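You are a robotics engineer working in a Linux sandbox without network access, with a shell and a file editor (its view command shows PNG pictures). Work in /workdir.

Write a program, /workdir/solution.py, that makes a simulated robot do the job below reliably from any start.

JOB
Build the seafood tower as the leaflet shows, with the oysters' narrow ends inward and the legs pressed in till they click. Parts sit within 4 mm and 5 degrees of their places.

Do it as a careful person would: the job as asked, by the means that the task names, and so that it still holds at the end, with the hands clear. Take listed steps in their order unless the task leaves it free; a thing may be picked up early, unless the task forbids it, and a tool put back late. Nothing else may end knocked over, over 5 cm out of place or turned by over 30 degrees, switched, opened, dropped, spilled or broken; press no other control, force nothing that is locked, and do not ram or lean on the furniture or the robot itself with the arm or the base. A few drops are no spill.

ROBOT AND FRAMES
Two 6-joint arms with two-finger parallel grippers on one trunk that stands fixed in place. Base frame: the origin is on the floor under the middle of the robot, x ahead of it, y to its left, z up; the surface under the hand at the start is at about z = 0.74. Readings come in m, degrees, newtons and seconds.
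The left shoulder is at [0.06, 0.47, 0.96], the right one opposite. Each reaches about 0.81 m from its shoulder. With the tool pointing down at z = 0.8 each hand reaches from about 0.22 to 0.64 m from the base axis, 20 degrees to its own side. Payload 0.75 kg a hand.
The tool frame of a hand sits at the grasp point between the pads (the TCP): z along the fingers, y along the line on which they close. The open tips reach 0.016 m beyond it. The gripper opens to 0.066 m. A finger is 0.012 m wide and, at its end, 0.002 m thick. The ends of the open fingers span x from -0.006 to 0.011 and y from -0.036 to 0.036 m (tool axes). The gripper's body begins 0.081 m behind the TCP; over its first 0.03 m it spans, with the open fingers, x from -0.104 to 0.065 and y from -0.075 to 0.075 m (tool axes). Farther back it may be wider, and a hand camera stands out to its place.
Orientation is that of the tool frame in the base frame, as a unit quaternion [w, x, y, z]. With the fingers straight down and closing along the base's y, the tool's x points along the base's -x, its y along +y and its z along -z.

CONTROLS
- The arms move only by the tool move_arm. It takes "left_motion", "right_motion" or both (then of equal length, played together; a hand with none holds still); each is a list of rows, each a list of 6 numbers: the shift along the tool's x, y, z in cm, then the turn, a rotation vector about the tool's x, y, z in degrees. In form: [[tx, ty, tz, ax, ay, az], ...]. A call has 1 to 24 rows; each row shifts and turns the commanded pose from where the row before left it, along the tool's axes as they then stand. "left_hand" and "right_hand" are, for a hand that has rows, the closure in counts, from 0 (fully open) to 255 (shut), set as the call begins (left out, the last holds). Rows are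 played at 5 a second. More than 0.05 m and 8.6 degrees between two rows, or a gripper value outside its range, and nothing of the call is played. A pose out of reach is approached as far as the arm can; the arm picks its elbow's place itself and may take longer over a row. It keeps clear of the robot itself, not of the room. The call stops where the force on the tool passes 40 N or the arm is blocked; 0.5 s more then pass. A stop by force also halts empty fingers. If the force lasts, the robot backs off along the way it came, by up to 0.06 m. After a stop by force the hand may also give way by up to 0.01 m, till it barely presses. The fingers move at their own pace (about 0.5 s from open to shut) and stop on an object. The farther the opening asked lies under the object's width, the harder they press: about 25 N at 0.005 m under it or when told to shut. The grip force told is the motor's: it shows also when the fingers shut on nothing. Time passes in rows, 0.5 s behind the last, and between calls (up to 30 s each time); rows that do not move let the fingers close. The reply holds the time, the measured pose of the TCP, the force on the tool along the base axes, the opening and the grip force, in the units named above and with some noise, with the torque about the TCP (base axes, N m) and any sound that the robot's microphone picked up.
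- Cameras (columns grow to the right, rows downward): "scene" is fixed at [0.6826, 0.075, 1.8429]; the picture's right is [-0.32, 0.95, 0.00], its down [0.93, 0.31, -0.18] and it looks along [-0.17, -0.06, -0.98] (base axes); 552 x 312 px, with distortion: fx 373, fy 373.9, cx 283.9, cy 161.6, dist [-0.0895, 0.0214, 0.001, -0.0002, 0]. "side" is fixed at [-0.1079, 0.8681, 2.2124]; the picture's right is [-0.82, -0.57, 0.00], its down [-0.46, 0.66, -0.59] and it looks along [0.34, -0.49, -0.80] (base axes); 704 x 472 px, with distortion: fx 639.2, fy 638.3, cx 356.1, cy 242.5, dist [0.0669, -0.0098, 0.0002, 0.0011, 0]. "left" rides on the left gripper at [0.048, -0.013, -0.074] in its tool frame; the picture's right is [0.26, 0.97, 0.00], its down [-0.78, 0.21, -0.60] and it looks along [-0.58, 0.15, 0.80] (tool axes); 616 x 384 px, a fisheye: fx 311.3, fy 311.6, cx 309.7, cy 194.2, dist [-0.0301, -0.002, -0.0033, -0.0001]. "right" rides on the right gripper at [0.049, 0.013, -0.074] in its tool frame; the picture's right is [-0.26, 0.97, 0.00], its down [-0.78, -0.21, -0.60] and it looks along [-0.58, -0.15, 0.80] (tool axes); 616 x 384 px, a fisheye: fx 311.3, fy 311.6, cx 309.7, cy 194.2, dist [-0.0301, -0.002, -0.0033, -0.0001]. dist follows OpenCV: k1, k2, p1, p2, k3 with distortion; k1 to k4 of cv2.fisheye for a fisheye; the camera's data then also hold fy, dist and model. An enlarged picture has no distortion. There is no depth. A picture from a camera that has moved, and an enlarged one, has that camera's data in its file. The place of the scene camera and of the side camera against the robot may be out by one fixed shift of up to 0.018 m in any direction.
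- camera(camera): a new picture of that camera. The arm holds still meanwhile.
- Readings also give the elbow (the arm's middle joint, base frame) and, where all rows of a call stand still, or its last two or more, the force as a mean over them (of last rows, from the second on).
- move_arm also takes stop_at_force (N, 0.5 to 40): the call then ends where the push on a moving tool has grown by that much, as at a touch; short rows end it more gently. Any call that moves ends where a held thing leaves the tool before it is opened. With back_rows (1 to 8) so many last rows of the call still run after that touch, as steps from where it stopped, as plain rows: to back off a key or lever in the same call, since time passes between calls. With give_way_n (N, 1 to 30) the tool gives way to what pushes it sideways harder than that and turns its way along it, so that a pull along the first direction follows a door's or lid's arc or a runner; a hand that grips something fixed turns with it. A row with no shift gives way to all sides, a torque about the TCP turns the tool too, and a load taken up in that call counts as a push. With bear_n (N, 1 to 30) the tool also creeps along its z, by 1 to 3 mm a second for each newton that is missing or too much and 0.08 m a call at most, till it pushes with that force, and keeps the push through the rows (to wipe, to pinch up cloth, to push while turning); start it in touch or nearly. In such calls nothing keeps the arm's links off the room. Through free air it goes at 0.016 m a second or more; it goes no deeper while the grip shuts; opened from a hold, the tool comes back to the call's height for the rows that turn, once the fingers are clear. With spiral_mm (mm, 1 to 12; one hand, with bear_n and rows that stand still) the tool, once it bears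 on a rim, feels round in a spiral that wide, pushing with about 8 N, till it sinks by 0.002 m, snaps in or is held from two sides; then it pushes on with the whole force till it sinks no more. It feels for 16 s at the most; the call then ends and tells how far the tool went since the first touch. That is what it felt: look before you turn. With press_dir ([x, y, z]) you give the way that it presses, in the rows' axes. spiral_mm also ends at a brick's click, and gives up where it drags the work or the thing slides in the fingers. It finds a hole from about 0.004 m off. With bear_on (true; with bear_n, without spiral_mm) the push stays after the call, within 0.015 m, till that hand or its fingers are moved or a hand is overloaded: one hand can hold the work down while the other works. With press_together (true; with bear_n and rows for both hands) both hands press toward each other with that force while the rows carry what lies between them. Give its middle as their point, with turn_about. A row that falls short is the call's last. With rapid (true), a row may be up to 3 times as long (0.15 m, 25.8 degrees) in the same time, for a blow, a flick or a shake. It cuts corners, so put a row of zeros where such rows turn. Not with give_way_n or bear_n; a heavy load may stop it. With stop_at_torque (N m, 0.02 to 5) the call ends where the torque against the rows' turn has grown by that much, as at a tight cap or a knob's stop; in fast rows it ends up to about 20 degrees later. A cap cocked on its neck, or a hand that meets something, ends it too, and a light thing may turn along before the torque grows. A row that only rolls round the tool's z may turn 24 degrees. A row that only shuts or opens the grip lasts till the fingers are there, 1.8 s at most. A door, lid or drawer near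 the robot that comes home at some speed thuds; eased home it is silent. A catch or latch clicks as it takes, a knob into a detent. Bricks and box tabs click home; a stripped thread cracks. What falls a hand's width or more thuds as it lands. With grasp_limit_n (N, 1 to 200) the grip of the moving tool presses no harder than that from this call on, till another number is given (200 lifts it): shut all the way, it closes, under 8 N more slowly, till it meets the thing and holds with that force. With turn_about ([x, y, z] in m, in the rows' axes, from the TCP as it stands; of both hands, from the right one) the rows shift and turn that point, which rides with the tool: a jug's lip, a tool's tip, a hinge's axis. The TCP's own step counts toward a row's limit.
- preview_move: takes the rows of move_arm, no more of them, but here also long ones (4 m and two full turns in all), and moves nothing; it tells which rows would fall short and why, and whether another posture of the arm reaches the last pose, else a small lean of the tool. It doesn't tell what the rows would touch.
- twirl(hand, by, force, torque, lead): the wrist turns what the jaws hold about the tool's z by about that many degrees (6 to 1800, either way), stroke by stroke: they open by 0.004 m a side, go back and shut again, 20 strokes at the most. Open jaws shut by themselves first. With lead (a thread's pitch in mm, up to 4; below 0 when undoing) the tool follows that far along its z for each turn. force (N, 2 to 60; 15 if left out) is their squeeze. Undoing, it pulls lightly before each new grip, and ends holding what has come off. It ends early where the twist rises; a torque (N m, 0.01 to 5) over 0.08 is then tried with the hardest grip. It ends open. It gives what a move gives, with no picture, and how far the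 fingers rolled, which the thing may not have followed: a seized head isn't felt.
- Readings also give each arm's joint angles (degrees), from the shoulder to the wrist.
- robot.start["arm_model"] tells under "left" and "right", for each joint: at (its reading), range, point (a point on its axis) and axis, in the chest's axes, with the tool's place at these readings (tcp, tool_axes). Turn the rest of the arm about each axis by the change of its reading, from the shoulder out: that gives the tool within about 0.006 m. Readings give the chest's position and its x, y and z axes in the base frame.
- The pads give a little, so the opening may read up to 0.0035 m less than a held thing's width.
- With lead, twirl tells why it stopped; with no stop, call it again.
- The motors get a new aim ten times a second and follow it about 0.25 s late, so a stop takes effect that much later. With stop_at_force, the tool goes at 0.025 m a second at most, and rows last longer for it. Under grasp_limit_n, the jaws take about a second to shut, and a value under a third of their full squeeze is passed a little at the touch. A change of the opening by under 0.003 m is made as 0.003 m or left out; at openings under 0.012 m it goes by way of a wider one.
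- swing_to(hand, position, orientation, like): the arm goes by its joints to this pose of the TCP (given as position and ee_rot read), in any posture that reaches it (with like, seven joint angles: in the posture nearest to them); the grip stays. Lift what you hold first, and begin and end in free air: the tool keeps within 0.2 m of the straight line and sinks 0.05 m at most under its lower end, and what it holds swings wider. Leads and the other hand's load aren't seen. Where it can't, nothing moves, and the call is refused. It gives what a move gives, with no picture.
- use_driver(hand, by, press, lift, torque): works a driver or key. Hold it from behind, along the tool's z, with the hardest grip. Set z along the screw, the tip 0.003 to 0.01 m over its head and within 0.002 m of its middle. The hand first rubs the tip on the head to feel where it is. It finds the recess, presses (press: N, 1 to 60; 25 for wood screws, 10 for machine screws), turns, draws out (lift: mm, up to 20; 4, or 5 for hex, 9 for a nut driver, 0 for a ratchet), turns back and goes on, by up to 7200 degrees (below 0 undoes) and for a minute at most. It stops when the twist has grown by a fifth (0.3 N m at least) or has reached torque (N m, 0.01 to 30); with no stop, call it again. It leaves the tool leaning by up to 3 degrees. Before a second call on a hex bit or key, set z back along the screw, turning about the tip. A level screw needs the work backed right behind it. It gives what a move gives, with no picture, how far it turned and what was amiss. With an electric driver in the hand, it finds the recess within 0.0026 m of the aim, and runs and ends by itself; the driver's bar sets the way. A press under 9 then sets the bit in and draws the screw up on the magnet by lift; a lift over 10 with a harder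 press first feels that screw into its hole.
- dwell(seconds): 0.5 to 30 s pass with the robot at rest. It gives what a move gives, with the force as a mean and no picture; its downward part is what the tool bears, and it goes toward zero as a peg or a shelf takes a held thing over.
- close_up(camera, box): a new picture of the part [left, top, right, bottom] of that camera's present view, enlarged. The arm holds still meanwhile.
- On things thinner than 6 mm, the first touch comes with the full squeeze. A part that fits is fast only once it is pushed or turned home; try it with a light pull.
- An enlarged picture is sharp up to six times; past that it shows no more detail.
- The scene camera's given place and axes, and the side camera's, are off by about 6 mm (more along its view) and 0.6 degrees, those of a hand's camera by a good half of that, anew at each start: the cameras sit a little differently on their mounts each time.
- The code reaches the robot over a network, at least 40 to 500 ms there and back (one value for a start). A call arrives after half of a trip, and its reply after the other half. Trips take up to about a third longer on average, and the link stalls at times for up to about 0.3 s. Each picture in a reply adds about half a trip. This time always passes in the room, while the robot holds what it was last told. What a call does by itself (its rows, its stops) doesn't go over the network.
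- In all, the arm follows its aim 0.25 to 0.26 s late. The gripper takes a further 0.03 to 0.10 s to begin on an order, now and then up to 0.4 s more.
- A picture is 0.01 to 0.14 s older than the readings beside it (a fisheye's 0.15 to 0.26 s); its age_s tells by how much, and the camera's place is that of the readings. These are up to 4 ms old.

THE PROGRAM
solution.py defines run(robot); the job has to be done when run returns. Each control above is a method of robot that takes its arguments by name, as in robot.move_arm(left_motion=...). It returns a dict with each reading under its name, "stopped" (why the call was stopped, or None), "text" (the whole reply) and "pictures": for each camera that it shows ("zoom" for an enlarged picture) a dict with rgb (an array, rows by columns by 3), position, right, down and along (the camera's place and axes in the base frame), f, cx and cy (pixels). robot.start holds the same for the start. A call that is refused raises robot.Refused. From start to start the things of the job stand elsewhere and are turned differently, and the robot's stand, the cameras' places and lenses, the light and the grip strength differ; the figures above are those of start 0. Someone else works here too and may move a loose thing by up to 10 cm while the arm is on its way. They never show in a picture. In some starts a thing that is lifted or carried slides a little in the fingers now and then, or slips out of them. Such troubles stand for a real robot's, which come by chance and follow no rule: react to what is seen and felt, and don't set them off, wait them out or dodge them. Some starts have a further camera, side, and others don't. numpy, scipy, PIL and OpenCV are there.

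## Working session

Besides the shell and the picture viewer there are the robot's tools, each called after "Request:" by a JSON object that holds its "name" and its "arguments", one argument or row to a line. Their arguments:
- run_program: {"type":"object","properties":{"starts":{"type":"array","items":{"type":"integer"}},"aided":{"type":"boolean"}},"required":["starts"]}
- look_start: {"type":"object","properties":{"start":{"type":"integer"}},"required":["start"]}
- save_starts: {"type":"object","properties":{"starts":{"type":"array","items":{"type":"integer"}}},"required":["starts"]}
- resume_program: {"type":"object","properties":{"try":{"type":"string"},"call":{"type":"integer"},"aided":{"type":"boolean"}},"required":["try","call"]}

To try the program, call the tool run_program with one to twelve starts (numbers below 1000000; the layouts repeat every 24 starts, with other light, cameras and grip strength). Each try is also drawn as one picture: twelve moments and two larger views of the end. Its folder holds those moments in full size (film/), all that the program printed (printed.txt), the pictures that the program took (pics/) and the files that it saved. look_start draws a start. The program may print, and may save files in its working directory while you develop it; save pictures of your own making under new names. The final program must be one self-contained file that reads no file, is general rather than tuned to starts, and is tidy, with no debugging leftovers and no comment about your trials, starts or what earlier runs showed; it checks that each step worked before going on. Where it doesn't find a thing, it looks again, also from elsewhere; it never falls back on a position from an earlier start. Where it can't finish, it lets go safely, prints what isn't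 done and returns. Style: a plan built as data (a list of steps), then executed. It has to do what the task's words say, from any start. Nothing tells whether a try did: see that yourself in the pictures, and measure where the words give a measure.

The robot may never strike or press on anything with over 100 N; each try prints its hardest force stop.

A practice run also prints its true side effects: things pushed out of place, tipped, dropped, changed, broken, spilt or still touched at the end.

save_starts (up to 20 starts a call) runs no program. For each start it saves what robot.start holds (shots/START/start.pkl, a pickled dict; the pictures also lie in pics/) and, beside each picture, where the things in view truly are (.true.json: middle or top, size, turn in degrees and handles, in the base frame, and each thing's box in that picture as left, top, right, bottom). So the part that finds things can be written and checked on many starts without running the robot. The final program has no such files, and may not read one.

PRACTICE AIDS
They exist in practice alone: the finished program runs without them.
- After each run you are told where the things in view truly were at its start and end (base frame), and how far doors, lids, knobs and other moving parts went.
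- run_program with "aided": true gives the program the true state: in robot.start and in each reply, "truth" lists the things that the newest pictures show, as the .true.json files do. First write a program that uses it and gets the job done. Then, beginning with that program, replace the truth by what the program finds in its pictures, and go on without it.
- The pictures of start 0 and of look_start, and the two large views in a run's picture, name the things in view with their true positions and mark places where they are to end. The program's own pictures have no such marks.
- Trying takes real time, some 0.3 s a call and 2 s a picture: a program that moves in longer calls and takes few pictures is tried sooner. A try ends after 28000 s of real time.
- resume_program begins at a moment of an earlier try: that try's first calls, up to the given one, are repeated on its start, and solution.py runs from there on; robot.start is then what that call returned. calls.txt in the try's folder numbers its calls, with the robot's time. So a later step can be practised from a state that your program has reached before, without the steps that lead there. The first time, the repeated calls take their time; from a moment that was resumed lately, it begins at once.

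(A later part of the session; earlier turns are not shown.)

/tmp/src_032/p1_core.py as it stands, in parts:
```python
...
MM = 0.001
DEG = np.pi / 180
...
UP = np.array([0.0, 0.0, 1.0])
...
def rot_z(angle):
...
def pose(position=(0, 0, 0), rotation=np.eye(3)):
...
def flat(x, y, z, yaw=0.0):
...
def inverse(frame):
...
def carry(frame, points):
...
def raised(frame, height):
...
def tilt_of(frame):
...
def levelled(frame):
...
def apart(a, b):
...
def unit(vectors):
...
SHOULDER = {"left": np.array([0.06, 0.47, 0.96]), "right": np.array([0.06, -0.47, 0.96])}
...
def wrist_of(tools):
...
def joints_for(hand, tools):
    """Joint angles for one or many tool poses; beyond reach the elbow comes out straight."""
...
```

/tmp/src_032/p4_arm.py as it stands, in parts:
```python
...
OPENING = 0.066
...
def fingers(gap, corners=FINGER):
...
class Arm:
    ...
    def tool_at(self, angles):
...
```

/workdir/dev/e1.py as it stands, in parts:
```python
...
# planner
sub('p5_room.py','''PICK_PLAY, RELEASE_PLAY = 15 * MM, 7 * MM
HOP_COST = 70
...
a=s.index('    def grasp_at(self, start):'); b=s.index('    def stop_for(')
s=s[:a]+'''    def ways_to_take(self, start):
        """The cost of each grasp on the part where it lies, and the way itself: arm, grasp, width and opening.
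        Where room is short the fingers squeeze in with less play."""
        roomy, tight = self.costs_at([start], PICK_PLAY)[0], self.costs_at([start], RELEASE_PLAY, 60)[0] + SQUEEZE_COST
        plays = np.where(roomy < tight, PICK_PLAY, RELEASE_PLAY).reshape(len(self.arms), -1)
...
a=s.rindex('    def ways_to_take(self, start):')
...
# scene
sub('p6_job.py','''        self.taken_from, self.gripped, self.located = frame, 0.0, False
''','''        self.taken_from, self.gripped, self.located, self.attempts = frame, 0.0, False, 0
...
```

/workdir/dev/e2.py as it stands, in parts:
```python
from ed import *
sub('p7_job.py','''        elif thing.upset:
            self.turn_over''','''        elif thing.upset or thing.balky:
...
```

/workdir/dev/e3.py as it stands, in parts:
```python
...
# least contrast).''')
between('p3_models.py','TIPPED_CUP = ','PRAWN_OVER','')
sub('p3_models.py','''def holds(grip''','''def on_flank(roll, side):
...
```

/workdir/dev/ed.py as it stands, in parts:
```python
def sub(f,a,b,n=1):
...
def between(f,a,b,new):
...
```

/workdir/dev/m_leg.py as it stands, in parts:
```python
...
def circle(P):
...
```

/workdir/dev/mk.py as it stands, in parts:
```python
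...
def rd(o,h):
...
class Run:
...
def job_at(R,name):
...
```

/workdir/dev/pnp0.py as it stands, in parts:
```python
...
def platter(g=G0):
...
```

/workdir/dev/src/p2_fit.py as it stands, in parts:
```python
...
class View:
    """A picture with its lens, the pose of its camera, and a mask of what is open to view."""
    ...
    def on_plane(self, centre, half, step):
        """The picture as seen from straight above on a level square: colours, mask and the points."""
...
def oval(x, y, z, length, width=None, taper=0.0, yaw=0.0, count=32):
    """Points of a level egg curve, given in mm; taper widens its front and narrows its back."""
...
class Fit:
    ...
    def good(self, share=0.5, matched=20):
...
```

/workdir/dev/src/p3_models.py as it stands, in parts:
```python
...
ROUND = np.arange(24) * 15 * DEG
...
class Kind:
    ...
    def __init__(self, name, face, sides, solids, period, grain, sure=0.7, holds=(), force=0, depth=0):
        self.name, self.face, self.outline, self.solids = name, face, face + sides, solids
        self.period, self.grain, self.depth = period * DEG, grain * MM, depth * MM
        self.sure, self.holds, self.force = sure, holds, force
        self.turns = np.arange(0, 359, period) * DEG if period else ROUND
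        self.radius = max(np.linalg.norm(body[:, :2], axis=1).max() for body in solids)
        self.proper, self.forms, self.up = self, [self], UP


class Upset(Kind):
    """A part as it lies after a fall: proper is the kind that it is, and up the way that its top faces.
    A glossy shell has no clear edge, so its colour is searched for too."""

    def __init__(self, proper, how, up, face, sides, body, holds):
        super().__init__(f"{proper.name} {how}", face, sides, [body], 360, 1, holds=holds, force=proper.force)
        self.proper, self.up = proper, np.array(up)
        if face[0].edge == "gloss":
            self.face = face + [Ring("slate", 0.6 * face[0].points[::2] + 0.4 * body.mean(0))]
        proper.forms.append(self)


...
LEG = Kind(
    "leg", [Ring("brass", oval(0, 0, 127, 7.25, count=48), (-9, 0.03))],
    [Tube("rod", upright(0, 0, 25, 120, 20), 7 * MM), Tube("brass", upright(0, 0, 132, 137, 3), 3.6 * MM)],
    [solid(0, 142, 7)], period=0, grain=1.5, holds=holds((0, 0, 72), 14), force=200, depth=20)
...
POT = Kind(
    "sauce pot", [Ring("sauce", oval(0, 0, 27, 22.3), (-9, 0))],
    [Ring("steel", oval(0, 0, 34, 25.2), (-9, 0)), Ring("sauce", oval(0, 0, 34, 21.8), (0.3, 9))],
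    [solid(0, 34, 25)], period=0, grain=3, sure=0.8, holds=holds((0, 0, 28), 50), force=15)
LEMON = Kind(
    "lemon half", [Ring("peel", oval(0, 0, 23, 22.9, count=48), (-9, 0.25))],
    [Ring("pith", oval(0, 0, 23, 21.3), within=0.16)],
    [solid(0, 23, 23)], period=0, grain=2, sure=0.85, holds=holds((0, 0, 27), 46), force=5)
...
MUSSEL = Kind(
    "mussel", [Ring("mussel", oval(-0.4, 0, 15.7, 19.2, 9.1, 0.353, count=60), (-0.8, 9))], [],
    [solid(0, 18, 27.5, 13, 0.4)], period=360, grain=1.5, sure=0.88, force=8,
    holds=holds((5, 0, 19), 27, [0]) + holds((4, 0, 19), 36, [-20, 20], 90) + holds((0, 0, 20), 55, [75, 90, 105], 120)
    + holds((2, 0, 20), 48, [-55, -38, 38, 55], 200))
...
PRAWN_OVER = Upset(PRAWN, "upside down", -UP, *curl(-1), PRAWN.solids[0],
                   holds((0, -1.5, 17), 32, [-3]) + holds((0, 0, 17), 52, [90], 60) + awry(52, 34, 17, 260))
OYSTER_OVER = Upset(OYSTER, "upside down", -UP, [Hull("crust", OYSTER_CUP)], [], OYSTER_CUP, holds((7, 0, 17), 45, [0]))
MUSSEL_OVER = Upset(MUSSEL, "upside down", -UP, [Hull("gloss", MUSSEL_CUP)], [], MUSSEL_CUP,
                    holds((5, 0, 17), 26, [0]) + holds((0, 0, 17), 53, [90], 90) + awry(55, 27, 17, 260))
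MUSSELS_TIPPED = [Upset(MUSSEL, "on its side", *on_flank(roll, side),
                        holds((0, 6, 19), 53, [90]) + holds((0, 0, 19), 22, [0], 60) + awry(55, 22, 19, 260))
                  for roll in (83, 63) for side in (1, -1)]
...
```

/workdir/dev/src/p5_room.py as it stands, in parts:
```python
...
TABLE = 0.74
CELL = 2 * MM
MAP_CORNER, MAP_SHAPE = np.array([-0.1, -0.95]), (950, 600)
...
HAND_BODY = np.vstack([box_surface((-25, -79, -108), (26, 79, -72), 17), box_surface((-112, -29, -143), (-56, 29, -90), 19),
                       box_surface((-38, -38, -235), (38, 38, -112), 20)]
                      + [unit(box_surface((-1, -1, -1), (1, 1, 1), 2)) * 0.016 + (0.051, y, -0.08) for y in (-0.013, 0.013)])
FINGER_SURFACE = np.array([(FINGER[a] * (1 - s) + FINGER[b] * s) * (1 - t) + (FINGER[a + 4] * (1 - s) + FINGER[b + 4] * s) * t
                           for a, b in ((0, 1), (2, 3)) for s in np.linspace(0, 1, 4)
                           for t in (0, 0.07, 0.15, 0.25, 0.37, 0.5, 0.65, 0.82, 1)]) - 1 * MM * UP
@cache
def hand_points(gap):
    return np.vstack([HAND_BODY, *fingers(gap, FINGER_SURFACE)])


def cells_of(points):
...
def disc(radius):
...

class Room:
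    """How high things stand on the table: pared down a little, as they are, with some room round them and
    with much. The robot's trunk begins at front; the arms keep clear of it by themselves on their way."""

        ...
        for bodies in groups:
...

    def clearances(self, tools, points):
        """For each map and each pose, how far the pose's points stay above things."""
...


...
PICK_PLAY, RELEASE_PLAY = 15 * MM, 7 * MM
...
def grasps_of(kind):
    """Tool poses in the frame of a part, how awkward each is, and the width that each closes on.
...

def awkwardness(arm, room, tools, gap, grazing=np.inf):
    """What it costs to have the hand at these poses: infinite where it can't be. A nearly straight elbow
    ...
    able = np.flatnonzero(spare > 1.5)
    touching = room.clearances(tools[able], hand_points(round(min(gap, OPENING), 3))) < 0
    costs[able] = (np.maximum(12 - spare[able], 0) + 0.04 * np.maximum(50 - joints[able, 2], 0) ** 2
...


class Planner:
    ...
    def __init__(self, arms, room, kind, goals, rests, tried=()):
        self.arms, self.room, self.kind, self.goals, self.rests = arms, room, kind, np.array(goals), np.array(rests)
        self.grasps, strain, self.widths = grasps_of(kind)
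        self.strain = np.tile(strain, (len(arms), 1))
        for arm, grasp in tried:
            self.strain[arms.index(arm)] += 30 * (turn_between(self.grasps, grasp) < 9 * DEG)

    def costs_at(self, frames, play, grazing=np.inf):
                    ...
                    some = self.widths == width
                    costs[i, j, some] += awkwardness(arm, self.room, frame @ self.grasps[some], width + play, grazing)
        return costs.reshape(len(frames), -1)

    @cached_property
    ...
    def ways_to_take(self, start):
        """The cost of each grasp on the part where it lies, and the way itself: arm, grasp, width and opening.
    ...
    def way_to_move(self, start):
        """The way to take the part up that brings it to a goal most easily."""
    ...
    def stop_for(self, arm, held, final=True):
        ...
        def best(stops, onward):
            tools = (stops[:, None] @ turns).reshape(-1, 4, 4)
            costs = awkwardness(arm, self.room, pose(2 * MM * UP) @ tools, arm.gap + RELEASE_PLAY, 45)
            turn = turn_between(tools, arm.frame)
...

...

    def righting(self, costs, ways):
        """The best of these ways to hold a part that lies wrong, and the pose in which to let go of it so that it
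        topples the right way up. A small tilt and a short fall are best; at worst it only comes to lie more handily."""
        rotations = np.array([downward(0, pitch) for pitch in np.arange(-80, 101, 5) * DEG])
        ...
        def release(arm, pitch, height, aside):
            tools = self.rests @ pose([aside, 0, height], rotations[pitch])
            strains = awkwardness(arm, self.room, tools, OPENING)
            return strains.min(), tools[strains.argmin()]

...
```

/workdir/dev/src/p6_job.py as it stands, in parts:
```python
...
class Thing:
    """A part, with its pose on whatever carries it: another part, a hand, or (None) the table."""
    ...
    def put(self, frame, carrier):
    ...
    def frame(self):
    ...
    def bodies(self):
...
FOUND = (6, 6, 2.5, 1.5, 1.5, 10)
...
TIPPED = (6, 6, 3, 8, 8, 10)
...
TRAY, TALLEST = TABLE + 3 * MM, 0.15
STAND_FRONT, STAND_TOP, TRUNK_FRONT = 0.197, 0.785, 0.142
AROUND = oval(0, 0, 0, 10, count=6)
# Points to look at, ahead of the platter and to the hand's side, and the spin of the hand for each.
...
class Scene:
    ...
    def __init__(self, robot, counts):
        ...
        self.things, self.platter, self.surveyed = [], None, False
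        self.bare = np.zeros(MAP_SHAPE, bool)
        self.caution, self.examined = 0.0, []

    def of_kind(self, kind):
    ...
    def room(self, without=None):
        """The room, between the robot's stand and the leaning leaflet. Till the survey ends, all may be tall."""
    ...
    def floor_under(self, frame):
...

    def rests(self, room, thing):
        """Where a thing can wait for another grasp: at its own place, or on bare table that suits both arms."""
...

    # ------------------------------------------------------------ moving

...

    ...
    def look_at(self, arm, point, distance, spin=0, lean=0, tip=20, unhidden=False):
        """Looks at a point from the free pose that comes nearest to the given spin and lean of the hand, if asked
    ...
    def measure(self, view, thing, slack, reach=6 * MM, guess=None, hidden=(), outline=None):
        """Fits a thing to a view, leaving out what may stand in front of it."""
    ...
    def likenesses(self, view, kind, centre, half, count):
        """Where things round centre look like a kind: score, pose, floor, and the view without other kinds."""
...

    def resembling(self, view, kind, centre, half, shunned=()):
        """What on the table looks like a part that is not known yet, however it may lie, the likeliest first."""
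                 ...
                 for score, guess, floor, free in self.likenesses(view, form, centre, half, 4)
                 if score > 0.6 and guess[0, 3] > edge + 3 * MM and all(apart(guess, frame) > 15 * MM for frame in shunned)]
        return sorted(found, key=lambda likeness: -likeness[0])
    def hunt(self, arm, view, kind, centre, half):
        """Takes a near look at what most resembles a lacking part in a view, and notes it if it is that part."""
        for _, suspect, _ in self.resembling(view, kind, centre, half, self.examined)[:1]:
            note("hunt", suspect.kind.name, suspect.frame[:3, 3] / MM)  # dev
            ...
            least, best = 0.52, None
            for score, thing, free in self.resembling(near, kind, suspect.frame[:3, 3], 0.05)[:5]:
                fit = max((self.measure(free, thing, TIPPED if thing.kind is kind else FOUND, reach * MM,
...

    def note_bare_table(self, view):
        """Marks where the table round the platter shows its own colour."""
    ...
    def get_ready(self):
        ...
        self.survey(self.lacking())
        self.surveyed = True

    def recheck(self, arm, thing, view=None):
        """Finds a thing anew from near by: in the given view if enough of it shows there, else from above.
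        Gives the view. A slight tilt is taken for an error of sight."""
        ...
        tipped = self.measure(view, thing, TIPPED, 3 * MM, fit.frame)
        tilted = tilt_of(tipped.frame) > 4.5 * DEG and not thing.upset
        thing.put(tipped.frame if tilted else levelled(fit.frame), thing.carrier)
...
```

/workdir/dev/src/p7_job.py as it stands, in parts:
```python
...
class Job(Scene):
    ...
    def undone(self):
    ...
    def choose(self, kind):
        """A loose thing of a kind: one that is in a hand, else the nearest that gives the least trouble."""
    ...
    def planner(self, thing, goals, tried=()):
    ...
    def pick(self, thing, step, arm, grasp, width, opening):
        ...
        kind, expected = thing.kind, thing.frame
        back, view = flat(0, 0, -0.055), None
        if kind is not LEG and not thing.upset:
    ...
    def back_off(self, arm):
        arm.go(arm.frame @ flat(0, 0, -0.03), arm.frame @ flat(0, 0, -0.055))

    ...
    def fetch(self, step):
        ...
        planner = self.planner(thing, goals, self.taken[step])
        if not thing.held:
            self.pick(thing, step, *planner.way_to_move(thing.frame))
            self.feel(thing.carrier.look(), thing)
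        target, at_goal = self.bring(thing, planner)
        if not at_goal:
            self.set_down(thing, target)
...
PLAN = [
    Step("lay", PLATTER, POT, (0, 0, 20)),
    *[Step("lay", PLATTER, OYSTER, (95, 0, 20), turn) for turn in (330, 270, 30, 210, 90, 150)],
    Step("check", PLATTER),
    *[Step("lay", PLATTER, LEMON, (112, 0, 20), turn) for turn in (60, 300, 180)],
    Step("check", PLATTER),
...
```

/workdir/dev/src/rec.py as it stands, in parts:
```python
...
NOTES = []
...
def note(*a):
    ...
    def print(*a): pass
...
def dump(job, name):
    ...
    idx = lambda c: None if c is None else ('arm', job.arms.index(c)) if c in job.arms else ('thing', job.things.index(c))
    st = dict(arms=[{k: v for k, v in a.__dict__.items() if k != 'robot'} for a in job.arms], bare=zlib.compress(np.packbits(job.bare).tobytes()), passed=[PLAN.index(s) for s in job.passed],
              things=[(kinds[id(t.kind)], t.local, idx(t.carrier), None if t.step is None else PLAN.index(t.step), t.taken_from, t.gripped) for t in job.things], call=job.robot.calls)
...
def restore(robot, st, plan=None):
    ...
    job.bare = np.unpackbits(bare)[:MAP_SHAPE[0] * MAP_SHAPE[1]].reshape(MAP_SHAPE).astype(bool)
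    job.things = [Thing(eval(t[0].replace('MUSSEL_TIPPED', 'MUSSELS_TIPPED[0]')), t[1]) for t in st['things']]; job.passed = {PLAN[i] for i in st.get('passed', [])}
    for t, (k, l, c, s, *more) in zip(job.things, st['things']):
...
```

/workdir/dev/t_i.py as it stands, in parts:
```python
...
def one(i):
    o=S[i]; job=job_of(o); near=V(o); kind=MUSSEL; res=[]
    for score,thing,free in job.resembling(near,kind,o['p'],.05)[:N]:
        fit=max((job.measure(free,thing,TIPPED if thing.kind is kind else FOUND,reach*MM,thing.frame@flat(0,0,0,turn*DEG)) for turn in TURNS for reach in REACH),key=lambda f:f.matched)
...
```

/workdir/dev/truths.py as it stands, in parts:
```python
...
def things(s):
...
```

View /workdir/viz/a.png

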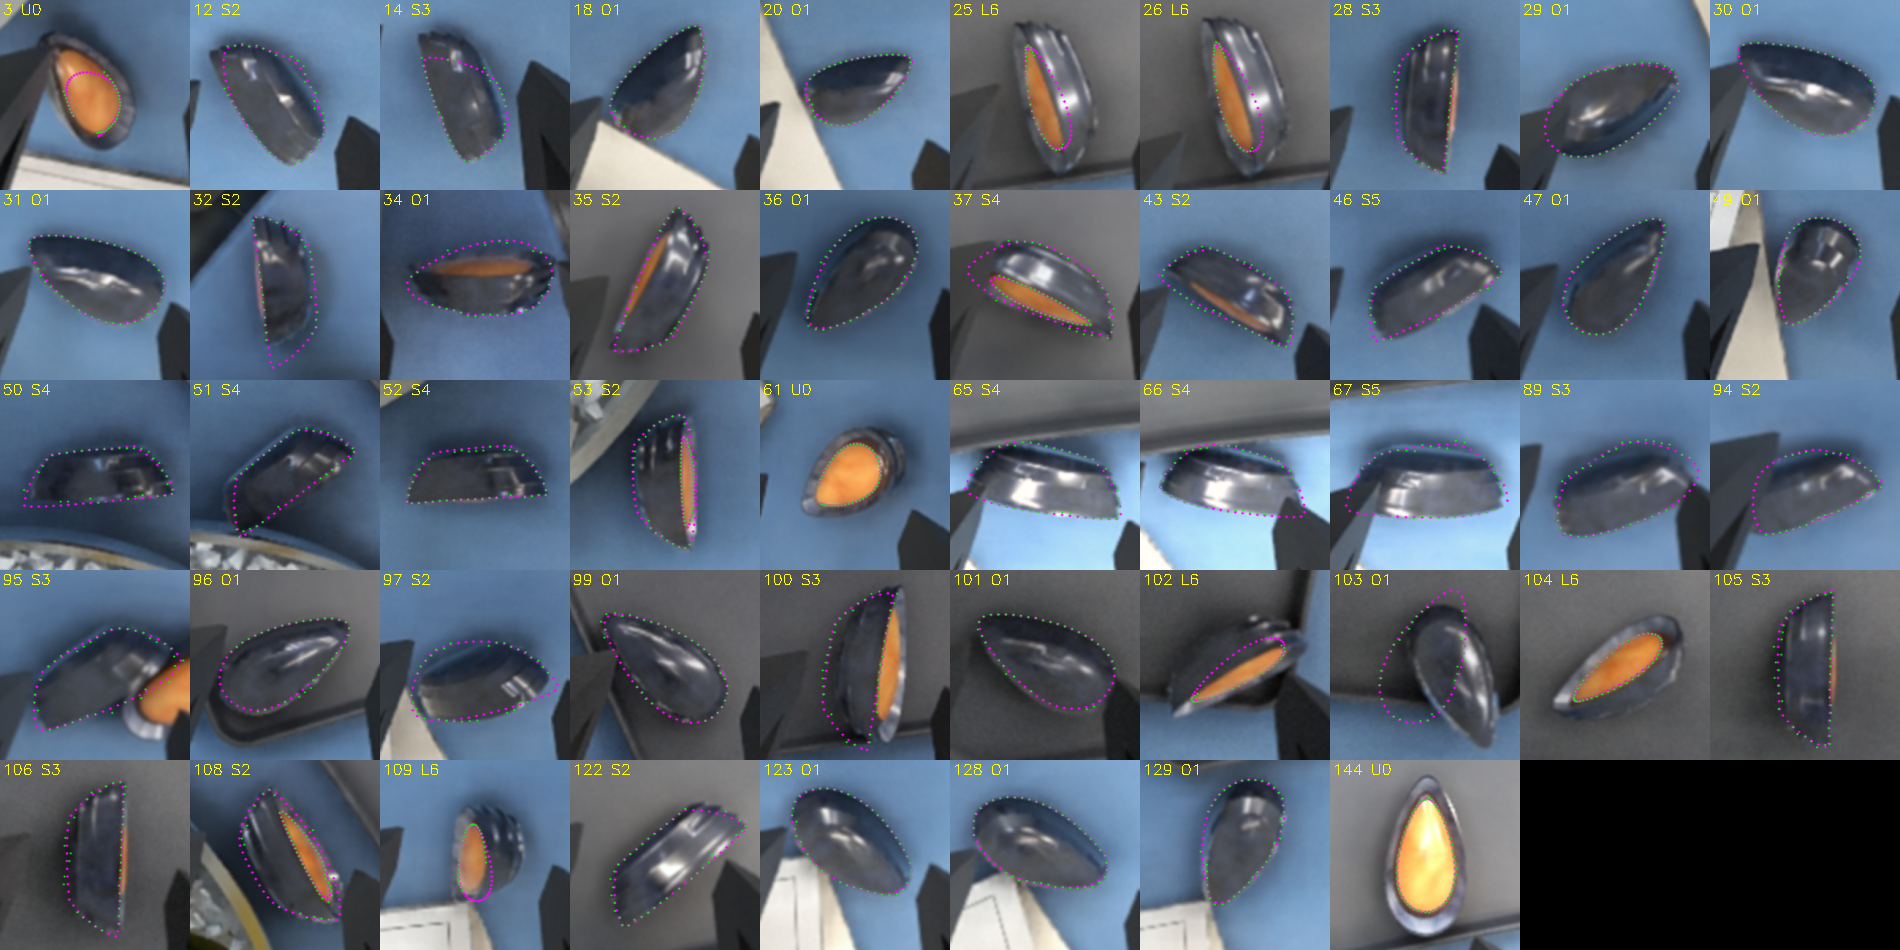

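```bash
cd /workdir/dev; python - <<'P'
from ed import *
sub('p6_job.py','def resembling(self, view, kind, centre, half, shunned=()):','def resembling(self, view, kind, centre, half, least, shunned=()):')
sub('p6_job.py','if score > 0.6 and guess[0, 3]','if score > least and guess[0, 3]')
sub('p6_job.py','self.resembling(view, kind, centre, half, self.examined)','self.resembling(view, kind, centre, half, 0.6, self.examined)')
sub('p6_job.py','self.resembling(near, kind, suspect.frame[:3, 3], 0.05)[:5]','self.resembling(near, kind, suspect.frame[:3, 3], 0.05, 0.45)[:10]')
P
sed -i "s/o\['p'\],.05)/o['p'],.05,.45)/" t_i.py
export OMP_NUM_THREADS=1; time python t_i.py "N=10;TURNS=(0,-8,8,180)"; python - <<'P'
import pickle
out=dict(pickle.load(open('/tmp/near_out.pkl','rb')))
for i in (25,34,93,102,103,109,108,97): print(i,[(r[6],round(float(r[1]),2),round(r[2],2)) for r in out[i][:6]])
P
```

```text
O 12:S59 14:S66 18:O67 20:O70 29:O62 30:O72 31:O78 36:O79 47:O72 49:O59 96:O48 99:O49 101:O54 103:O27 123:O72 128:O71 129:O67
S 25:L41 26:L42 28:S71 32:S44 34:S32 35:S45 37:S50 43:S61 46:S59 50:S54 51:S59 52:S65 53:S49 65:S69 66:S67 67:S48 89:S51 93:S23 94:S54 95:S44 97:S38 100:S54 102:L41 105:S68 106:S61 108:S39 109:L40 122:S54
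U 3:U66 61:U99 104:L92 144:U94
ph 19:38/29 68:40/20 70:39/28 73:39/17 118:35/14 119:39/22 127:37/26
rough [14. 14. 15. 16. 16. 16. 17. 19. 19. 19. 22. 23.]
25 [(6, 0.75, 0.54), (5, 0.63, 0.6), (4, 0.6, 0.5), (0, 0.57, 0.43), (1, 0.46, 0.48), (3, 0.46, 0.35)]
34 [(3, 0.59, 0.54), (1, 0.62, 0.47), (2, 0.62, 0.43), (4, 0.54, 0.34), (3, 0.51, 0.3), (2, 0.51, 0.27)]
93 [(2, 0.47, 0.5), (1, 0.48, 0.37), (3, 0.45, 0.28)]
102 [(6, 0.77, 0.54), (2, 0.73, 0.48), (5, 0.66, 0.52), (4, 0.69, 0.5), (3, 0.68, 0.42), (1, 0.6, 0.44)]
103 [(1, 0.65, 0.42), (2, 0.59, 0.46), (1, 0.64, 0.42), (3, 0.68, 0.38), (5, 0.57, 0.35), (2, 0.75, 0.27)]
109 [(6, 0.64, 0.62), (1, 0.53, 0.52), (3, 0.57, 0.47), (5, 0.56, 0.41), (0, 0.51, 0.45), (2, 0.58, 0.38)]
108 [(2, 0.63, 0.62), (6, 0.65, 0.53), (0, 0.52, 0.37), (3, 0.49, 0.37), (3, 0.62, 0.22), (2, 0.54, 0.17)]
97 [(2, 0.72, 0.52), (3, 0.69, 0.52), (1, 0.78, 0.44), (3, 0.52, 0.38), (2, 0.45, 0.43), (4, 0.66, 0.27)]
real	3m51.079s
user	7m26.451s
sys	0m3.749s
```

```bash
cd /workdir/dev; cat > t_k.py <<'P'
from mk import *
ims=[]
for name in sys.argv[1:]:
    R=Run(name); job=job_at(R,'ready'); st=[o for n,k,o in R.log if n=='start'][0]
    p=dict(st['pictures']['scene'],rgb=cv2.imread(glob.glob(R.dir+'/pics/000_scene.png')[0])[:,:,::-1]); v=View(p,np.ones(3))
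    im,_,pts=v.on_plane(np.array([.45,0,.74]),.6,2*MM); im=np.clip(im,0,255).astype(np.uint8)[:,:,::-1].copy()
    c=cells_of(pts); b=job.bare[c[...,1],c[...,0]]; im[b]=im[b]*.6+np.array([0,100,0])
    uv=lambda q:tuple(((q[:2]-pts[0,0,:2])/(2*MM)).astype(int))
    for t in job.things: cv2.circle(im,uv(t.frame[:3,3]),3,(0,255,255),-1)
    m=job.of_kind(MUSSEL)[0]
    for r in job.rests(job.room(m),m)[::24]: cv2.circle(im,uv(r[:3,3]),4,(0,0,255),-1)
    for s in SHOULDER.values(): cv2.circle(im,uv(s),300,(255,0,255),1)
    ims.append(im[:,130:500].transpose(1,0,2)[::-1,::-1])
cv2.imwrite('/workdir/viz/a.png',np.vstack([np.hstack(ims[i:i+3]) for i in (0,3)]))
P
python t_k.py 033_start80 033_start87 033_start84 033_start85 033_start90 033_start93
```

```text
(no output)
```

View /workdir/viz/a.png

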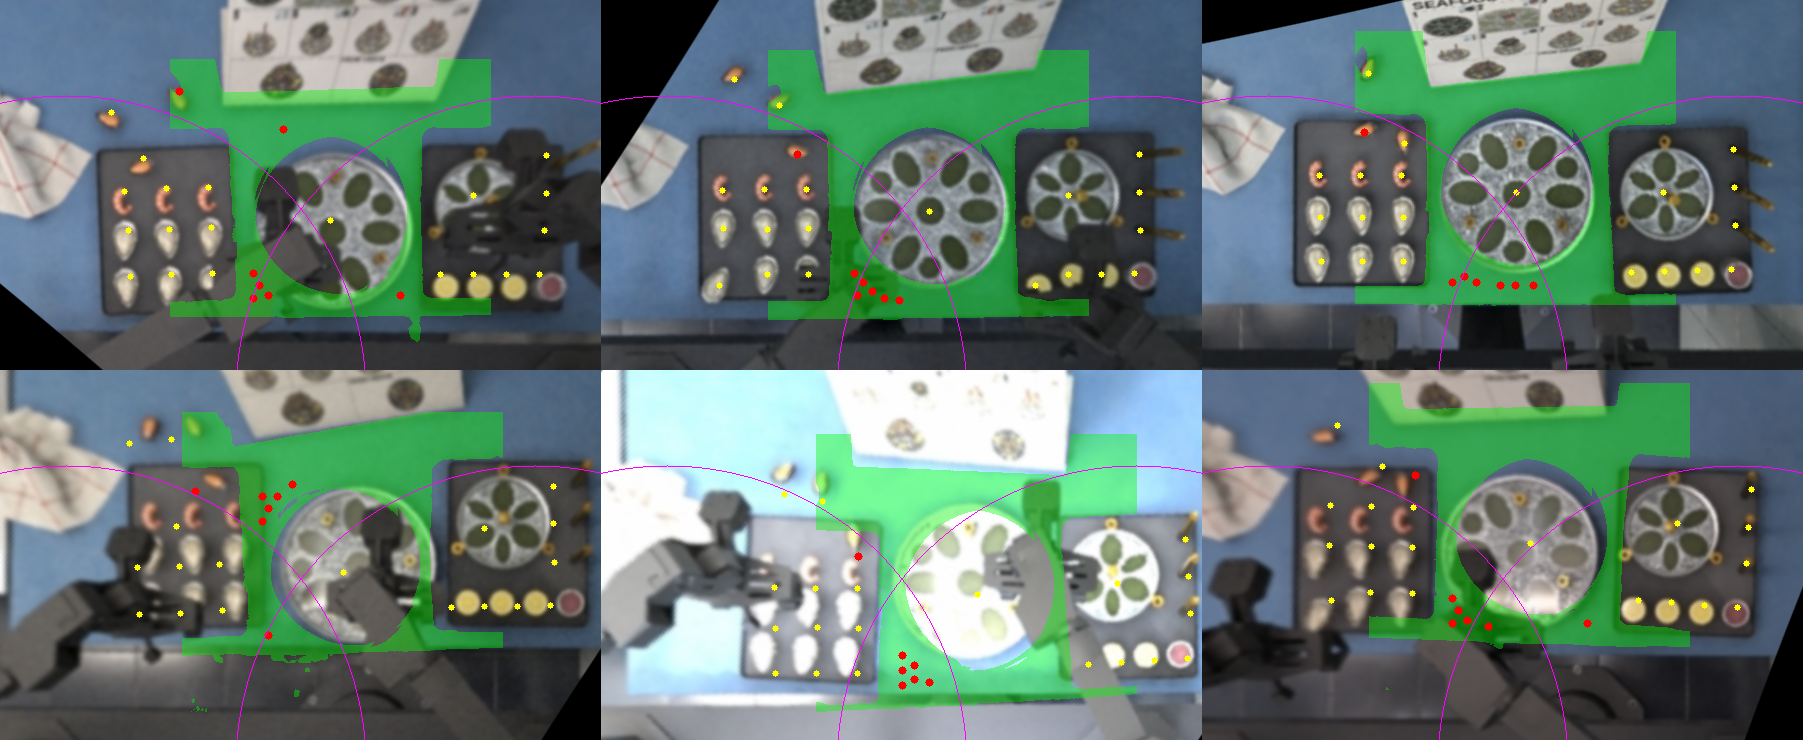

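```bash
cd /workdir/dev; python - <<'P'
import pickle,numpy as np
out=pickle.load(open('/tmp/near_out.pkl','rb'))
print([(i,round(float(r[0][0]),2),r[0][6],r[0][4][:3,3].round(2).tolist()) for i,r in out if i in (19,68,70,73,117,118,119,120,127)])
L=pickle.load(open('/workdir/runs/033_start80/log.pkl','rb'))
T=[o for n,k,o in L if n=='state' and k=='truth'][0]['truth']; T=T['things'] if isinstance(T,dict) else T
print([(t['name'],t['size'],t['foot_top_z']) for t in T if 'tray' in t['name'] or 'cloth' in t['name'] or 'towel' in t['name']])
P
```

```text
[(19, 0.38, 1, [0.68, 0.0, 0.74]), (68, 0.4, 3, [0.73, 0.03, 0.74]), (70, 0.39, 0, [0.74, 0.04, 0.74]), (73, 0.39, 0, [0.74, 0.03, 0.74]), (117, 0.3, 2, [0.39, -0.2, 0.76]), (118, 0.35, 1, [0.39, -0.19, 0.76]), (119, 0.39, 3, [0.32, -0.25, 0.76]), (120, 0.31, 2, [0.38, -0.21, 0.76]), (127, 0.37, 1, [0.65, 0.02, 0.74])]
[]
```

```bash
cd /workdir/dev; cp -r src /tmp/src_034pre; python - <<'P'
from ed import *
between('p6_job.py','    def resembling(','    def note_bare_table','''    def resembling(self, view, kind, centre, half, least, shunned=()):
        """What lies in the open and looks like a part that is not known yet, however it may lie, the likeliest first."""
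        room, edge = self.room(), MAP_CORNER[0] + CELL * np.argmax(self.bare.sum(0) > self.bare.sum(0).max() / 2)
        shunned = [*shunned] + [thing.frame for thing in self.of_kind(kind)]
        found = [(score, Thing(form, guess, floor), free) for form in kind.forms
                 for score, guess, floor, free in self.likenesses(view, form, centre, half, 4)
                 if score > least and guess[0, 3] > edge + 3 * MM and room.clearances(guess, [0.04 * UP])[0] > 0
                 and all(apart(guess, frame) > 15 * MM for frame in shunned)]
        return sorted(found, key=lambda likeness: -likeness[0])

    def match(self, view, thing):
        """Gives a thing the pose near its own that fits a view best. Tells how well that fits."""
        slack, tilts = (TIPPED, LEANS_OF_FALLEN) if thing.kind.crisp else (FOUND, [])
        fit = max((self.measure(view, thing, slack, reach * MM, thing.frame @ flat(0, 0, 0, turn * DEG))
                   for turn in (0, -8, 8, 180) for reach in (2, 4)), key=lambda fit: fit.matched)
        if not fit.good(0.7):
            fit = max([fit] + [self.measure(view, thing, slack, 6 * MM, raised(thing.frame, 5 * MM) @ tilt) for tilt in tilts],
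                      key=lambda fit: fit.matched)
        thing.put(fit.frame if thing.kind.crisp else levelled(fit.frame), thing.carrier)
        note("  near", thing.kind.name, fit.share, fit.shown, tilt_of(thing.frame) / DEG)  # dev
        return fit.share * (fit.shown > 0.6)

    def hunt(self, arm, view, kind, centre, half):
        """Takes a near look at what most resembles a lacking part in a view, if in doubt from other sides too,
        and notes it if it is that part."""
        for _, suspect, _ in self.resembling(view, kind, centre, half, 0.6, self.examined)[:1]:
            note("hunt", suspect.kind.name, suspect.frame[:3, 3] / MM)  # dev
            self.examined.append(suspect.frame)
            verdicts = [(0, None)]
            for spin in (0, 80, -80):
                near = self.look_at(arm, raised(suspect.frame, 0.01)[:3, 3], 0.16, spin, unhidden=True)
                verdicts += [(score * self.match(free, thing) - 0.05 * bool(thing.carrier), thing)
                             for score, thing, free in self.resembling(near, kind, suspect.frame[:3, 3], 0.05, 0.45)[:10]]
                likeness, thing = max(verdicts, key=lambda verdict: verdict[0])
                note("verdict", thing and thing.kind.name, int(100 * likeness))  # dev
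                if not 0.2 < likeness < 0.56:
                    break
            self.things += [thing] * bool(likeness > 0.42)

''')
sub('p6_job.py','AROUND = ','''LEANS_OF_FALLEN = [pose(rotation=spin(axis)) for axis in unit(oval(0, 0, 0, 1, count=8)) * 28 * DEG]
AROUND = ''')
sub('p6_job.py','tilted = tilt_of(tipped.frame) > 4.5 * DEG and not thing.upset','tilted = tilt_of(tipped.frame) > 4.5 * DEG and thing.kind.crisp')
sub('p3_models.py','''        self.proper, self.forms, self.up = self, [self], UP
''','''        self.proper, self.forms, self.up, self.crisp = self, [self], UP, True
''')
sub('p3_models.py','''    A glossy shell has no clear edge, so its colour is searched for too."""''','''    A shell's outline is not crisp enough to tell its tilt, and a glossy one is searched for by its colour too."""''')
sub('p3_models.py','self.proper, self.up = proper, np.array(up)','self.proper, self.up, self.crisp = proper, np.array(up), face[0].edge == "prawn"')
between('p6_job.py','    def rests(','    # ------------------------------------------------------------ moving','''    def open_spots(self, area, room, thing):
        """Points of an area of the table at which a thing has room, and how much there is to spare at each."""
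        spare = cv2.distanceTransform(area * (room.tight < TABLE + MM), cv2.DIST_L2, 5)[::3, ::3] * CELL - thing.kind.radius
        rows, columns = np.nonzero(spare > 5 * MM)
        return np.c_[np.c_[columns, rows] * 3 * CELL + MAP_CORNER, np.full(len(rows), TABLE)], spare[rows, columns]

    def rests(self, room, thing):
        """Where a thing can wait for another grasp: at its own place, or on bare table that suits both arms."""
        spots, spare = self.open_spots(closed(self.bare, 4 * MM), room, thing)
        reach = np.max([np.linalg.norm(spots - shoulder, axis=1) for shoulder in SHOULDER.values()], 0)
        own = thing.taken_from if thing.held else thing.frame
        chosen = [own[:3, 3]] * bool(thing.kind.depth or not len(spots) or self.floor_under(own) is None)
        if not thing.kind.depth:
            chosen = spaced([*chosen, *spots[np.argsort(reach + 6 * np.maximum(18 * MM - spare, 0))]], 7)
        return [pose(spot, rot_z(yaw)) for spot in chosen for yaw in (ROUND[::4] if thing.kind in (POT, LEMON) else ROUND)]

    def turning_places(self, room, thing):
        """Where a thing may topple freely: on the emptied parts of the trays, while there are such."""
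        spots, spare = self.open_spots(self.stocked, room, thing)
        spots, spare = spots[spare > 25 * MM] + (TRAY - TABLE) * UP, spare[spare > 25 * MM]
        chosen = [spot for side in (1, -1) for spot in spaced(spots[np.argsort(-spare)][side * spots[np.argsort(-spare), 1] > 0], 4)]
        return [pose(spot, rot_z(yaw)) for spot in chosen for yaw in ROUND]

''')
sub('p5_room.py','class Room:','''def closed(mask, radius):
    return cv2.morphologyEx(mask.astype(np.uint8), cv2.MORPH_CLOSE, disc(radius))


def spaced(points, count):
    """The first so many points that keep apart from each other."""
    chosen = []
    for point in points:
        if len(chosen) < count and all(np.linalg.norm(point - other) > 0.025 for other in chosen):
            chosen.append(point)
    return chosen


class Room:''')
sub('p6_job.py','''        self.bare = np.zeros(MAP_SHAPE, bool)
''','''        self.bare, self.stocked = np.zeros((2, *MAP_SHAPE), np.uint8)
''')
sub('p6_job.py','''        self.surveyed = True
''','''        self.surveyed = True
        loose = [thing.bodies() for thing in self.things if thing is not self.platter]
        self.stocked = closed(Room(loose, 0).tight > TABLE + MM, 45 * MM)
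''')
sub('p5_room.py','''    def righting(self, costs, ways):
        """The best of these ways to hold a part that lies wrong, and the pose in which to let go of it so that it
        topples the right way up. A small tilt and a short fall are best; at worst it only comes to lie more handily."""''','''    def righting(self, costs, ways, places):
        """The best of these ways to hold a part that lies wrong, and the pose in which to let go of it so that it
        topples the right way up, best over one of the places. A small tilt and a short fall are best; at worst
        it only comes to lie more handily."""''')
sub('p5_room.py','''            tools = self.rests @ pose([aside, 0, height], rotations[pitch])
            strains = awkwardness(arm, self.room, tools, OPENING)
''','''            tools = np.array([*places, *self.rests]) @ pose([aside, 0, height], rotations[pitch])
            strains = awkwardness(arm, self.room, tools, OPENING) + 120 * (np.arange(len(tools)) >= len(places))
''')
sub('p7_job.py','''        if not thing.held:
            self.pick(thing, step, *planner.righting(*planner.ways_to_take(thing.frame))[0])
        arm = thing.carrier
        release = planner.righting([0], [(arm, inverse(thing.local), arm.gap, OPENING)])[1]
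''','''        places = self.turning_places(planner.room, thing)
        if not thing.held:
            self.pick(thing, step, *planner.righting(*planner.ways_to_take(thing.frame), places)[0])
        arm = thing.carrier
        release = planner.righting([0], [(arm, inverse(thing.local), arm.gap, OPENING)], places)[1]
''')
sub('p6_job.py','''        spots, spare = spots[spare > 25 * MM] + (TRAY - TABLE) * UP, spare[spare > 25 * MM]
        chosen = [spot for side in (1, -1) for spot in spaced(spots[np.argsort(-spare)][side * spots[np.argsort(-spare), 1] > 0], 4)]
''','''        spots = spots[np.argsort(-spare)][:(spare > 25 * MM).sum()] + (TRAY - TABLE) * UP
        chosen = [spot for side in (1, -1) for spot in spaced(spots[side * spots[:, 1] > 0], 4)]
''')
sub('rec.py',"passed=[PLAN.index(s) for s in job.passed],","stocked=zlib.compress(np.packbits(job.stocked).tobytes()), passed=[PLAN.index(s) for s in job.passed],")
sub('rec.py',"    job.things = [Thing(","""    if 'stocked' in st: job.stocked = np.unpackbits(np.frombuffer(zlib.decompress(st['stocked']), np.uint8))[:MAP_SHAPE[0] * MAP_SHAPE[1]].reshape(MAP_SHAPE)
    job.things = [Thing(""")
P
cat > t_l.py <<'P'
from mk import *
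import time
R=Run('033_start84'); j0=job_at(R,'ready'); stocked=closed(Room([t.bodies() for t in j0.things[1:]],0).tight>TABLE+MM,45*MM)
names=[k for n,k,o in R.log if n=='state' and 'arms' in o]
for nm in (names[3],names[8],names[-8]):
    job=job_at(R,nm); job.stocked=stocked
    for form in (MUSSEL_OVER,MUSSELS_TIPPED[0],PRAWN_OVER,OYSTER_OVER):
        th=Thing(form,flat(.62,.25,TRAY,.4)); job.things.append(th); t=time.time()
        pl=job.planner(th,[]); places=job.turning_places(pl.room,th)
        try: pl.righting(*pl.ways_to_take(th.frame),places); print(len(places)//24,NOTES[-1],round(time.time()-t,1))
        except Trouble as e: print(e)
        job.things.pop()
P
OMP_NUM_THREADS=1 python t_l.py
```

```text
0 0 plan right mussel upside down left 37 26.00 75.00 tilt 67.59 [278. -72. 793.] 248.70 0.2
0 0 plan right mussel on its side left 10 53.00 50.00 tilt 23.00 [620. 250. 770.] 153.17 0.2
0 0 plan right prawn upside down left 32 32.00 80.00 tilt 67.86 [630. 250. 804.] 245.86 0.1
0 0 plan right oyster upside down left 37 45.00 80.00 tilt 62.61 [630. 250. 804.] 228.90 0.1
2 0 plan right mussel upside down left 37 26.00 85.00 tilt 57.64 [430.66 249.   812.  ] 127.86 0.0
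2 0 plan right mussel on its side left 10 53.00 55.00 tilt 18.00 [422. 244. 769.] 31.39 0.0
2 0 plan right prawn upside down left 32 32.00 95.00 tilt 53.16 [419.41 234.34 826.  ] 122.99 0.0
0 0 plan right oyster upside down left 37 45.00 80.00 tilt 62.61 [630. 250. 804.] 228.90 0.1
8 0 plan right mussel upside down left 45 26.00 75.00 tilt 60.00 [429.07 287.07 796.  ] 97.58 0.0
8 0 plan right mussel on its side left 20 53.00 55.00 tilt 8.00 [422. 280. 769.] 11.52 0.1
8 0 plan right prawn upside down left 45 32.00 75.00 tilt 60.00 [429.07 287.07 796.  ] 87.11 0.1
8 0 plan right oyster upside down left 45 45.00 70.00 tilt 65.00 [430.66 285.   788.  ] 89.80 0.0
```

```bash
cd /workdir/dev; ./tr.sh 033_start84 "" 2600; grep -n "stopped" /workdir/runs/033_start84/notes.txt | cut -c1-200 | head
```

```text
== 033_start84
512 DROP pr 72 [481 174 915]|517 pr L -20 0 32 47 7 14|gap 31|537 pr L -30 0 32 47 13 27|gap 32|561 pr L 0 0 32 47 0 98|gap 30|578 pr R -25 0 32 47 10 30|gap 30|601 pr L 0 0 32 47 0 70|gap 31|622 pr R 0 0 32 47 0 0|gap 30|650 mu L 10 0 27 42 2 103|gap 25|668 DROP mu 82 [548 174 900]|673 mu L 0 10 27 42 40 168|gap 26|693 mu R -25 0 27 42 18 36|700 !R  force on the tool passed its limit at 40 N (the readings are from after the stop)|700 mu R -25 0 27 42 35 68|703 !R  force on the tool passed its limit at 50 N (the readings are from after the stop)|703 mu R -25 -10 27 42 46 92|706 !R  force on the tool passed its limit at 44 N (the readings are from after the stop)|706 mu R -25 0 27 42 50 98|709 !R  force on the tool passed its limit at 46 N (the readings are from after the stop)|713 mu R 0 0 27 42 0 111|gap 25|732 mu R -35 0 27 42 17 41|gap 25|754 mu R 30 0 27 42 27 55|gap 25|roll 0|779 mu L 5 0 27 42 3 74|gap 30|792 !mu has slipped out of the fingers|797 mu L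 -15 -5 27 42 28 59|gap 25|822 !small dish did not show where it should|822 mu R 5 0 27 42 32 39|gap 25|roll -0|843 mu L -32 0 27 42 26 129|gap 25|859 DROP mu 41 [683 254 906]|865 mu L 32 0 27 42 26 131|gap 25|883 mu R -10 0 27 42 2 19|gap 25|      2 roll 0|923 pr R 20 0 32 47 42 427|gap 30|941 !R arm would meet the robot's body|948 !R arm would meet the robot's body|958 pr R 0 0 32 47 6 398|gap 31|977 pr L 10 0 32 47 13 33|gap 31|998 pr R 0 0 32 47 6 105|gap 30|1018 pr R 25 0 32 47 16 35|gap 29|1040 pr R 0 0 32 47 5 22|gap 31|roll 0|

639:700   >> stopped in row 5 (right hand): the force on the tool passed its limit at 40 N (the readings are from after the stop); the commanded pose is now the measured one
640:700 TROUBLE the right arm stopped in row 5 (right hand): the force on the tool passed its limit at 40 N (the readings are from after the stop); the commanded pose is now the measured one
645:703   >> stopped in row 6 (right hand): the force on the tool passed its limit at 50 N (the readings are from after the stop); the commanded pose is now the measured one
646:703 TROUBLE the right arm stopped in row 6 (right hand): the force on the tool passed its limit at 50 N (the readings are from after the stop); the commanded pose is now the measured one
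651:706   >> stopped in row 5 (right hand): the force on the tool passed its limit at 44 N (the readings are from after the stop); the commanded pose is now the measured one
652:706 TROUBLE the right arm stopped in row 5 (right hand): the force on the tool passed its limit at 44 N (the readings are from after the stop); the commanded pose is now the measured one
657:709   >> stopped in row 6 (right hand): the force on the tool passed its limit at 46 N (the readings are from after the stop); the commanded pose is now the measured one
658:709 TROUBLE the right arm stopped in row 6 (right hand): the force on the tool passed its limit at 46 N (the readings are from after the stop); the commanded pose is now the measured one
```

```bash
cd /workdir/dev; sed -n 622,641p /workdir/runs/033_start84/notes.txt | cut -c1-170; cat > t_m.py <<'P'
from mk import *
R=Run('033_start84'); job=job_at(R,693); arm=job.arms[0]
print([(t.kind.name,(t.frame[:3,3]*1000).round().tolist()) for t in job.things if not t.step and t.kind.proper is MUSSEL], job.platter.frame[:3,3], job.caution)
for c in (698,699,700,703,706):
    n,k,o=R.calls[c]
    if n=='move_arm':
        T=arm.tool_at(joints_for('right',rd(o,'right'))); P=carry(T,HAND_BODY); print(c,T[:3,3]*1000,T[:3,2],T[:3,0],o['right_force'],o['right_moment'],'minx',P[P[:,0].argmin()]*1000,'minz',P[P[:,2].argmin()]*1000, 'wrist',wrist_of(T)*1000,o['right_elbow'])
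P
OMP_NUM_THREADS=1 python t_m.py
```

```text
673 STATE 673
673 plan mussel left 0 10 27.00 42.00 40.54 168.67
676   fit mussel 1.00 60 [ 0.31  0.56 -0.18] [ 0.05  0.05 -0.69]
676   fit mussel 1.00 60 [ 0.01  0.23 -0.12] [ 0.74  0.16 -0.04]
679 pick 1.36 [1.01 0.2  0.89] 0.00
681 gap 26.60
683   fit mussel 1.00 45 [ 0.78  1.18 -1.06] [ 0.68 -0.62  5.86]
683 held [ 0.78  1.18 -1.06] [ 0.68 -0.62  5.86]
683 hop False 112.43 [0.28 0.05 0.74]
686   fit mussel 1.00 44 [ 0.15  0.12 -0.22] [-0.07 -0.27  0.44]
686 held [ 0.15  0.12 -0.22] [-0.07 -0.27  0.44]
686 hop False 100.53 [0.28 0.05 0.74]
691 place 0.73 [ 0.47 -0.96  0.03] 0.10
693 STATE 693
693 plan mussel right -25 0 27.00 42.00 18.18 36.31
699   fit mussel 1.00 57 [-6.32 -5.66 -0.22] [ 0.02 -0.03 -0.2 ]
699   fit mussel 1.00 56 [-0.21  0.    0.23] [-0.07  0.18 -0.  ]
700   >> stopped in row 5 (right hand): the force on the tool passed its limit at 40 N (the readings are from after the stop); the commanded pose is now the measured one
700 TROUBLE the right arm stopped in row 5 (right hand): the force on the tool passed its limit at 40 N (the readings are from after the stop); the commanded pose is now 
700 STATE 700
[('mussel', [589.0, 275.0, 744.0]), ('mussel', [702.0, 269.0, 743.0]), ('mussel', [284.0, 45.0, 740.0])] [ 0.47 -0.03  0.74] 0.0
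698 [306.65  43.32 835.56] [-0.37  0.13 -0.92] [ 0.88 -0.25 -0.4 ] [-5.1, -4.6, 21.6] [-0.33, -1.85, -0.98] minx [233.17  32.2  961.9 ] minz [383.7    6.27 873.78] wrist [ 381.32   17.6  1018.97] [0.2162, -0.236, 1.081]
700 [304.72  56.24 839.52] [-0.35  0.16 -0.92] [ 0.89 -0.23 -0.38] [0.3, 0.6, 1.3] [-0.02, 0.01, -0.01] minx [228.45  40.19 963.66] minz [381.2   18.55 878.24] wrist [ 375.38   24.87 1023.65] [0.2121, -0.233, 1.079]
703 [307.92  58.52 841.9 ] [-0.36  0.18 -0.92] [ 0.89 -0.23 -0.39] [0.1, -1.8, -0.2] [-0.01, -0.02, 0.0] minx [232.43  41.05 966.32] minz [384.27  19.3  879.34] wrist [ 379.62   23.04 1024.88] [0.214, -0.234, 1.078]
706 [308.51  48.64 843.31] [-0.32  0.33 -0.89] [ 0.9  -0.17 -0.39] [-4.3, -6.3, 10.0] [-0.14, -1.05, -0.66] minx [228.19  11.34 960.11] minz [383.4    3.48 876.79] wrist [ 372.98  -16.67 1020.67] [0.2091, -0.258, 1.1231]
```

```bash
cd /workdir/dev; python - <<'P'
from ed import *
sub('p5_room.py','''@cache
def hand_points(gap):
    return np.vstack([HAND_BODY, *fingers(gap, FINGER_SURFACE)])
''','''APPROACH = 55 * MM


@cache
def hand_points(gap, approach=0.0):
    """Points on the hand. With an approach, also on its body when that is drawn back so far."""
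    return np.vstack([HAND_BODY, *fingers(gap, FINGER_SURFACE)] + [HAND_BODY[::2] - approach * UP] * bool(approach))
''')
sub('p5_room.py','''def awkwardness(arm, room, tools, gap, grazing=np.inf):''','''def awkwardness(arm, room, tools, gap, grazing=np.inf, approach=0.0):''')
sub('p5_room.py','hand_points(round(min(gap, OPENING), 3))) < 0','hand_points(round(min(gap, OPENING), 3), approach)) < 0')
sub('p5_room.py','''        self.grasps, strain, self.widths = grasps_of(kind)
''','''        self.grasps, strain, self.widths = grasps_of(kind)
        self.approach = 0.0 if kind is LEG else APPROACH
''')
sub('p5_room.py','''                    costs[i, j, some] += awkwardness(arm, self.room, frame @ self.grasps[some], width + play, grazing)
''','''                    costs[i, j, some] += awkwardness(arm, self.room, frame @ self.grasps[some], width + play,
                                                     grazing, self.approach)
''')
sub('p5_room.py','arm.gap + RELEASE_PLAY, 45)','arm.gap + RELEASE_PLAY, 45, self.approach)')
sub('p7_job.py','back, view = flat(0, 0, -0.055), None','back, view = flat(0, 0, -APPROACH), None')
sub('p7_job.py','arm.frame @ flat(0, 0, -0.055))','arm.frame @ flat(0, 0, -APPROACH))')
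P
cat > t_n.py <<'P'
from mk import *
import time,mk
print(len(HAND_BODY),len(hand_points(.05)),len(hand_points(.05,.055)))
from multiprocessing import Pool
def one(name):
    R=Run(name); out=[]
    for nm in [k for n,k,o in R.log if n=='state' and 'arms' in o][:-1]:
        job=job_at(R,nm)
        if not job.undone() or not job.undone()[0].kind: continue
        step=job.undone()[0]
        if all(t.step for t in job.of_kind(step.kind)): continue
        th=job.choose(step.kind); base=job.of_kind(step.base)[0]
        if th.held or th.upset or step.kind is LEG: continue
        goals=[base.frame@step.place@flat(0,0,0,t) for t in step.kind.turns]; r=[]
        for ap in (0.,APPROACH):
            pl=job.planner(th,goals); pl.approach=ap; t=time.time()
            try: pl.way_to_move(th.frame); r.append((float(NOTES[-1].split()[-1]),time.time()-t))
            except Trouble: r.append((9999,0))
        out.append((name,nm,step.kind.name,r[0][0],r[1][0],r[0][1],r[1][1]))
    return out
with Pool(2) as p: O=sum(p.map(one,[d.split('/')[-1] for d in sorted(glob.glob('/workdir/runs/033_*'))]),[])
print(len(O),np.mean([o[5:] for o in O],0))
for o in O:
    if o[4]>o[3]+25: print(o[:5])
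P
OMP_NUM_THREADS=1 python t_n.py
```

```text
432 576 792
421 [0.38 0.53]
('033_start84', 165, 'oyster', 47.48, 113.77)
('033_start84', 693, 'mussel', 36.31, 74.7)
('033_start84', 700, 'mussel', 38.5, 98.13)
('033_start84', 703, 'mussel', 38.61, 98.13)
('033_start84', 706, 'mussel', 38.23, 98.13)
('033_start84', 709, 'mussel', 38.7, 98.13)
('033_start84', 713, 'mussel', 36.28, 98.13)
('033_start84', 998, 'prawn', 38.42, 105.58)
('033_start89', 184, 'oyster', 62.59, 129.41)
```

```bash
cd /workdir/dev; ./build.sh x_fall
```

```text
(no output)
```

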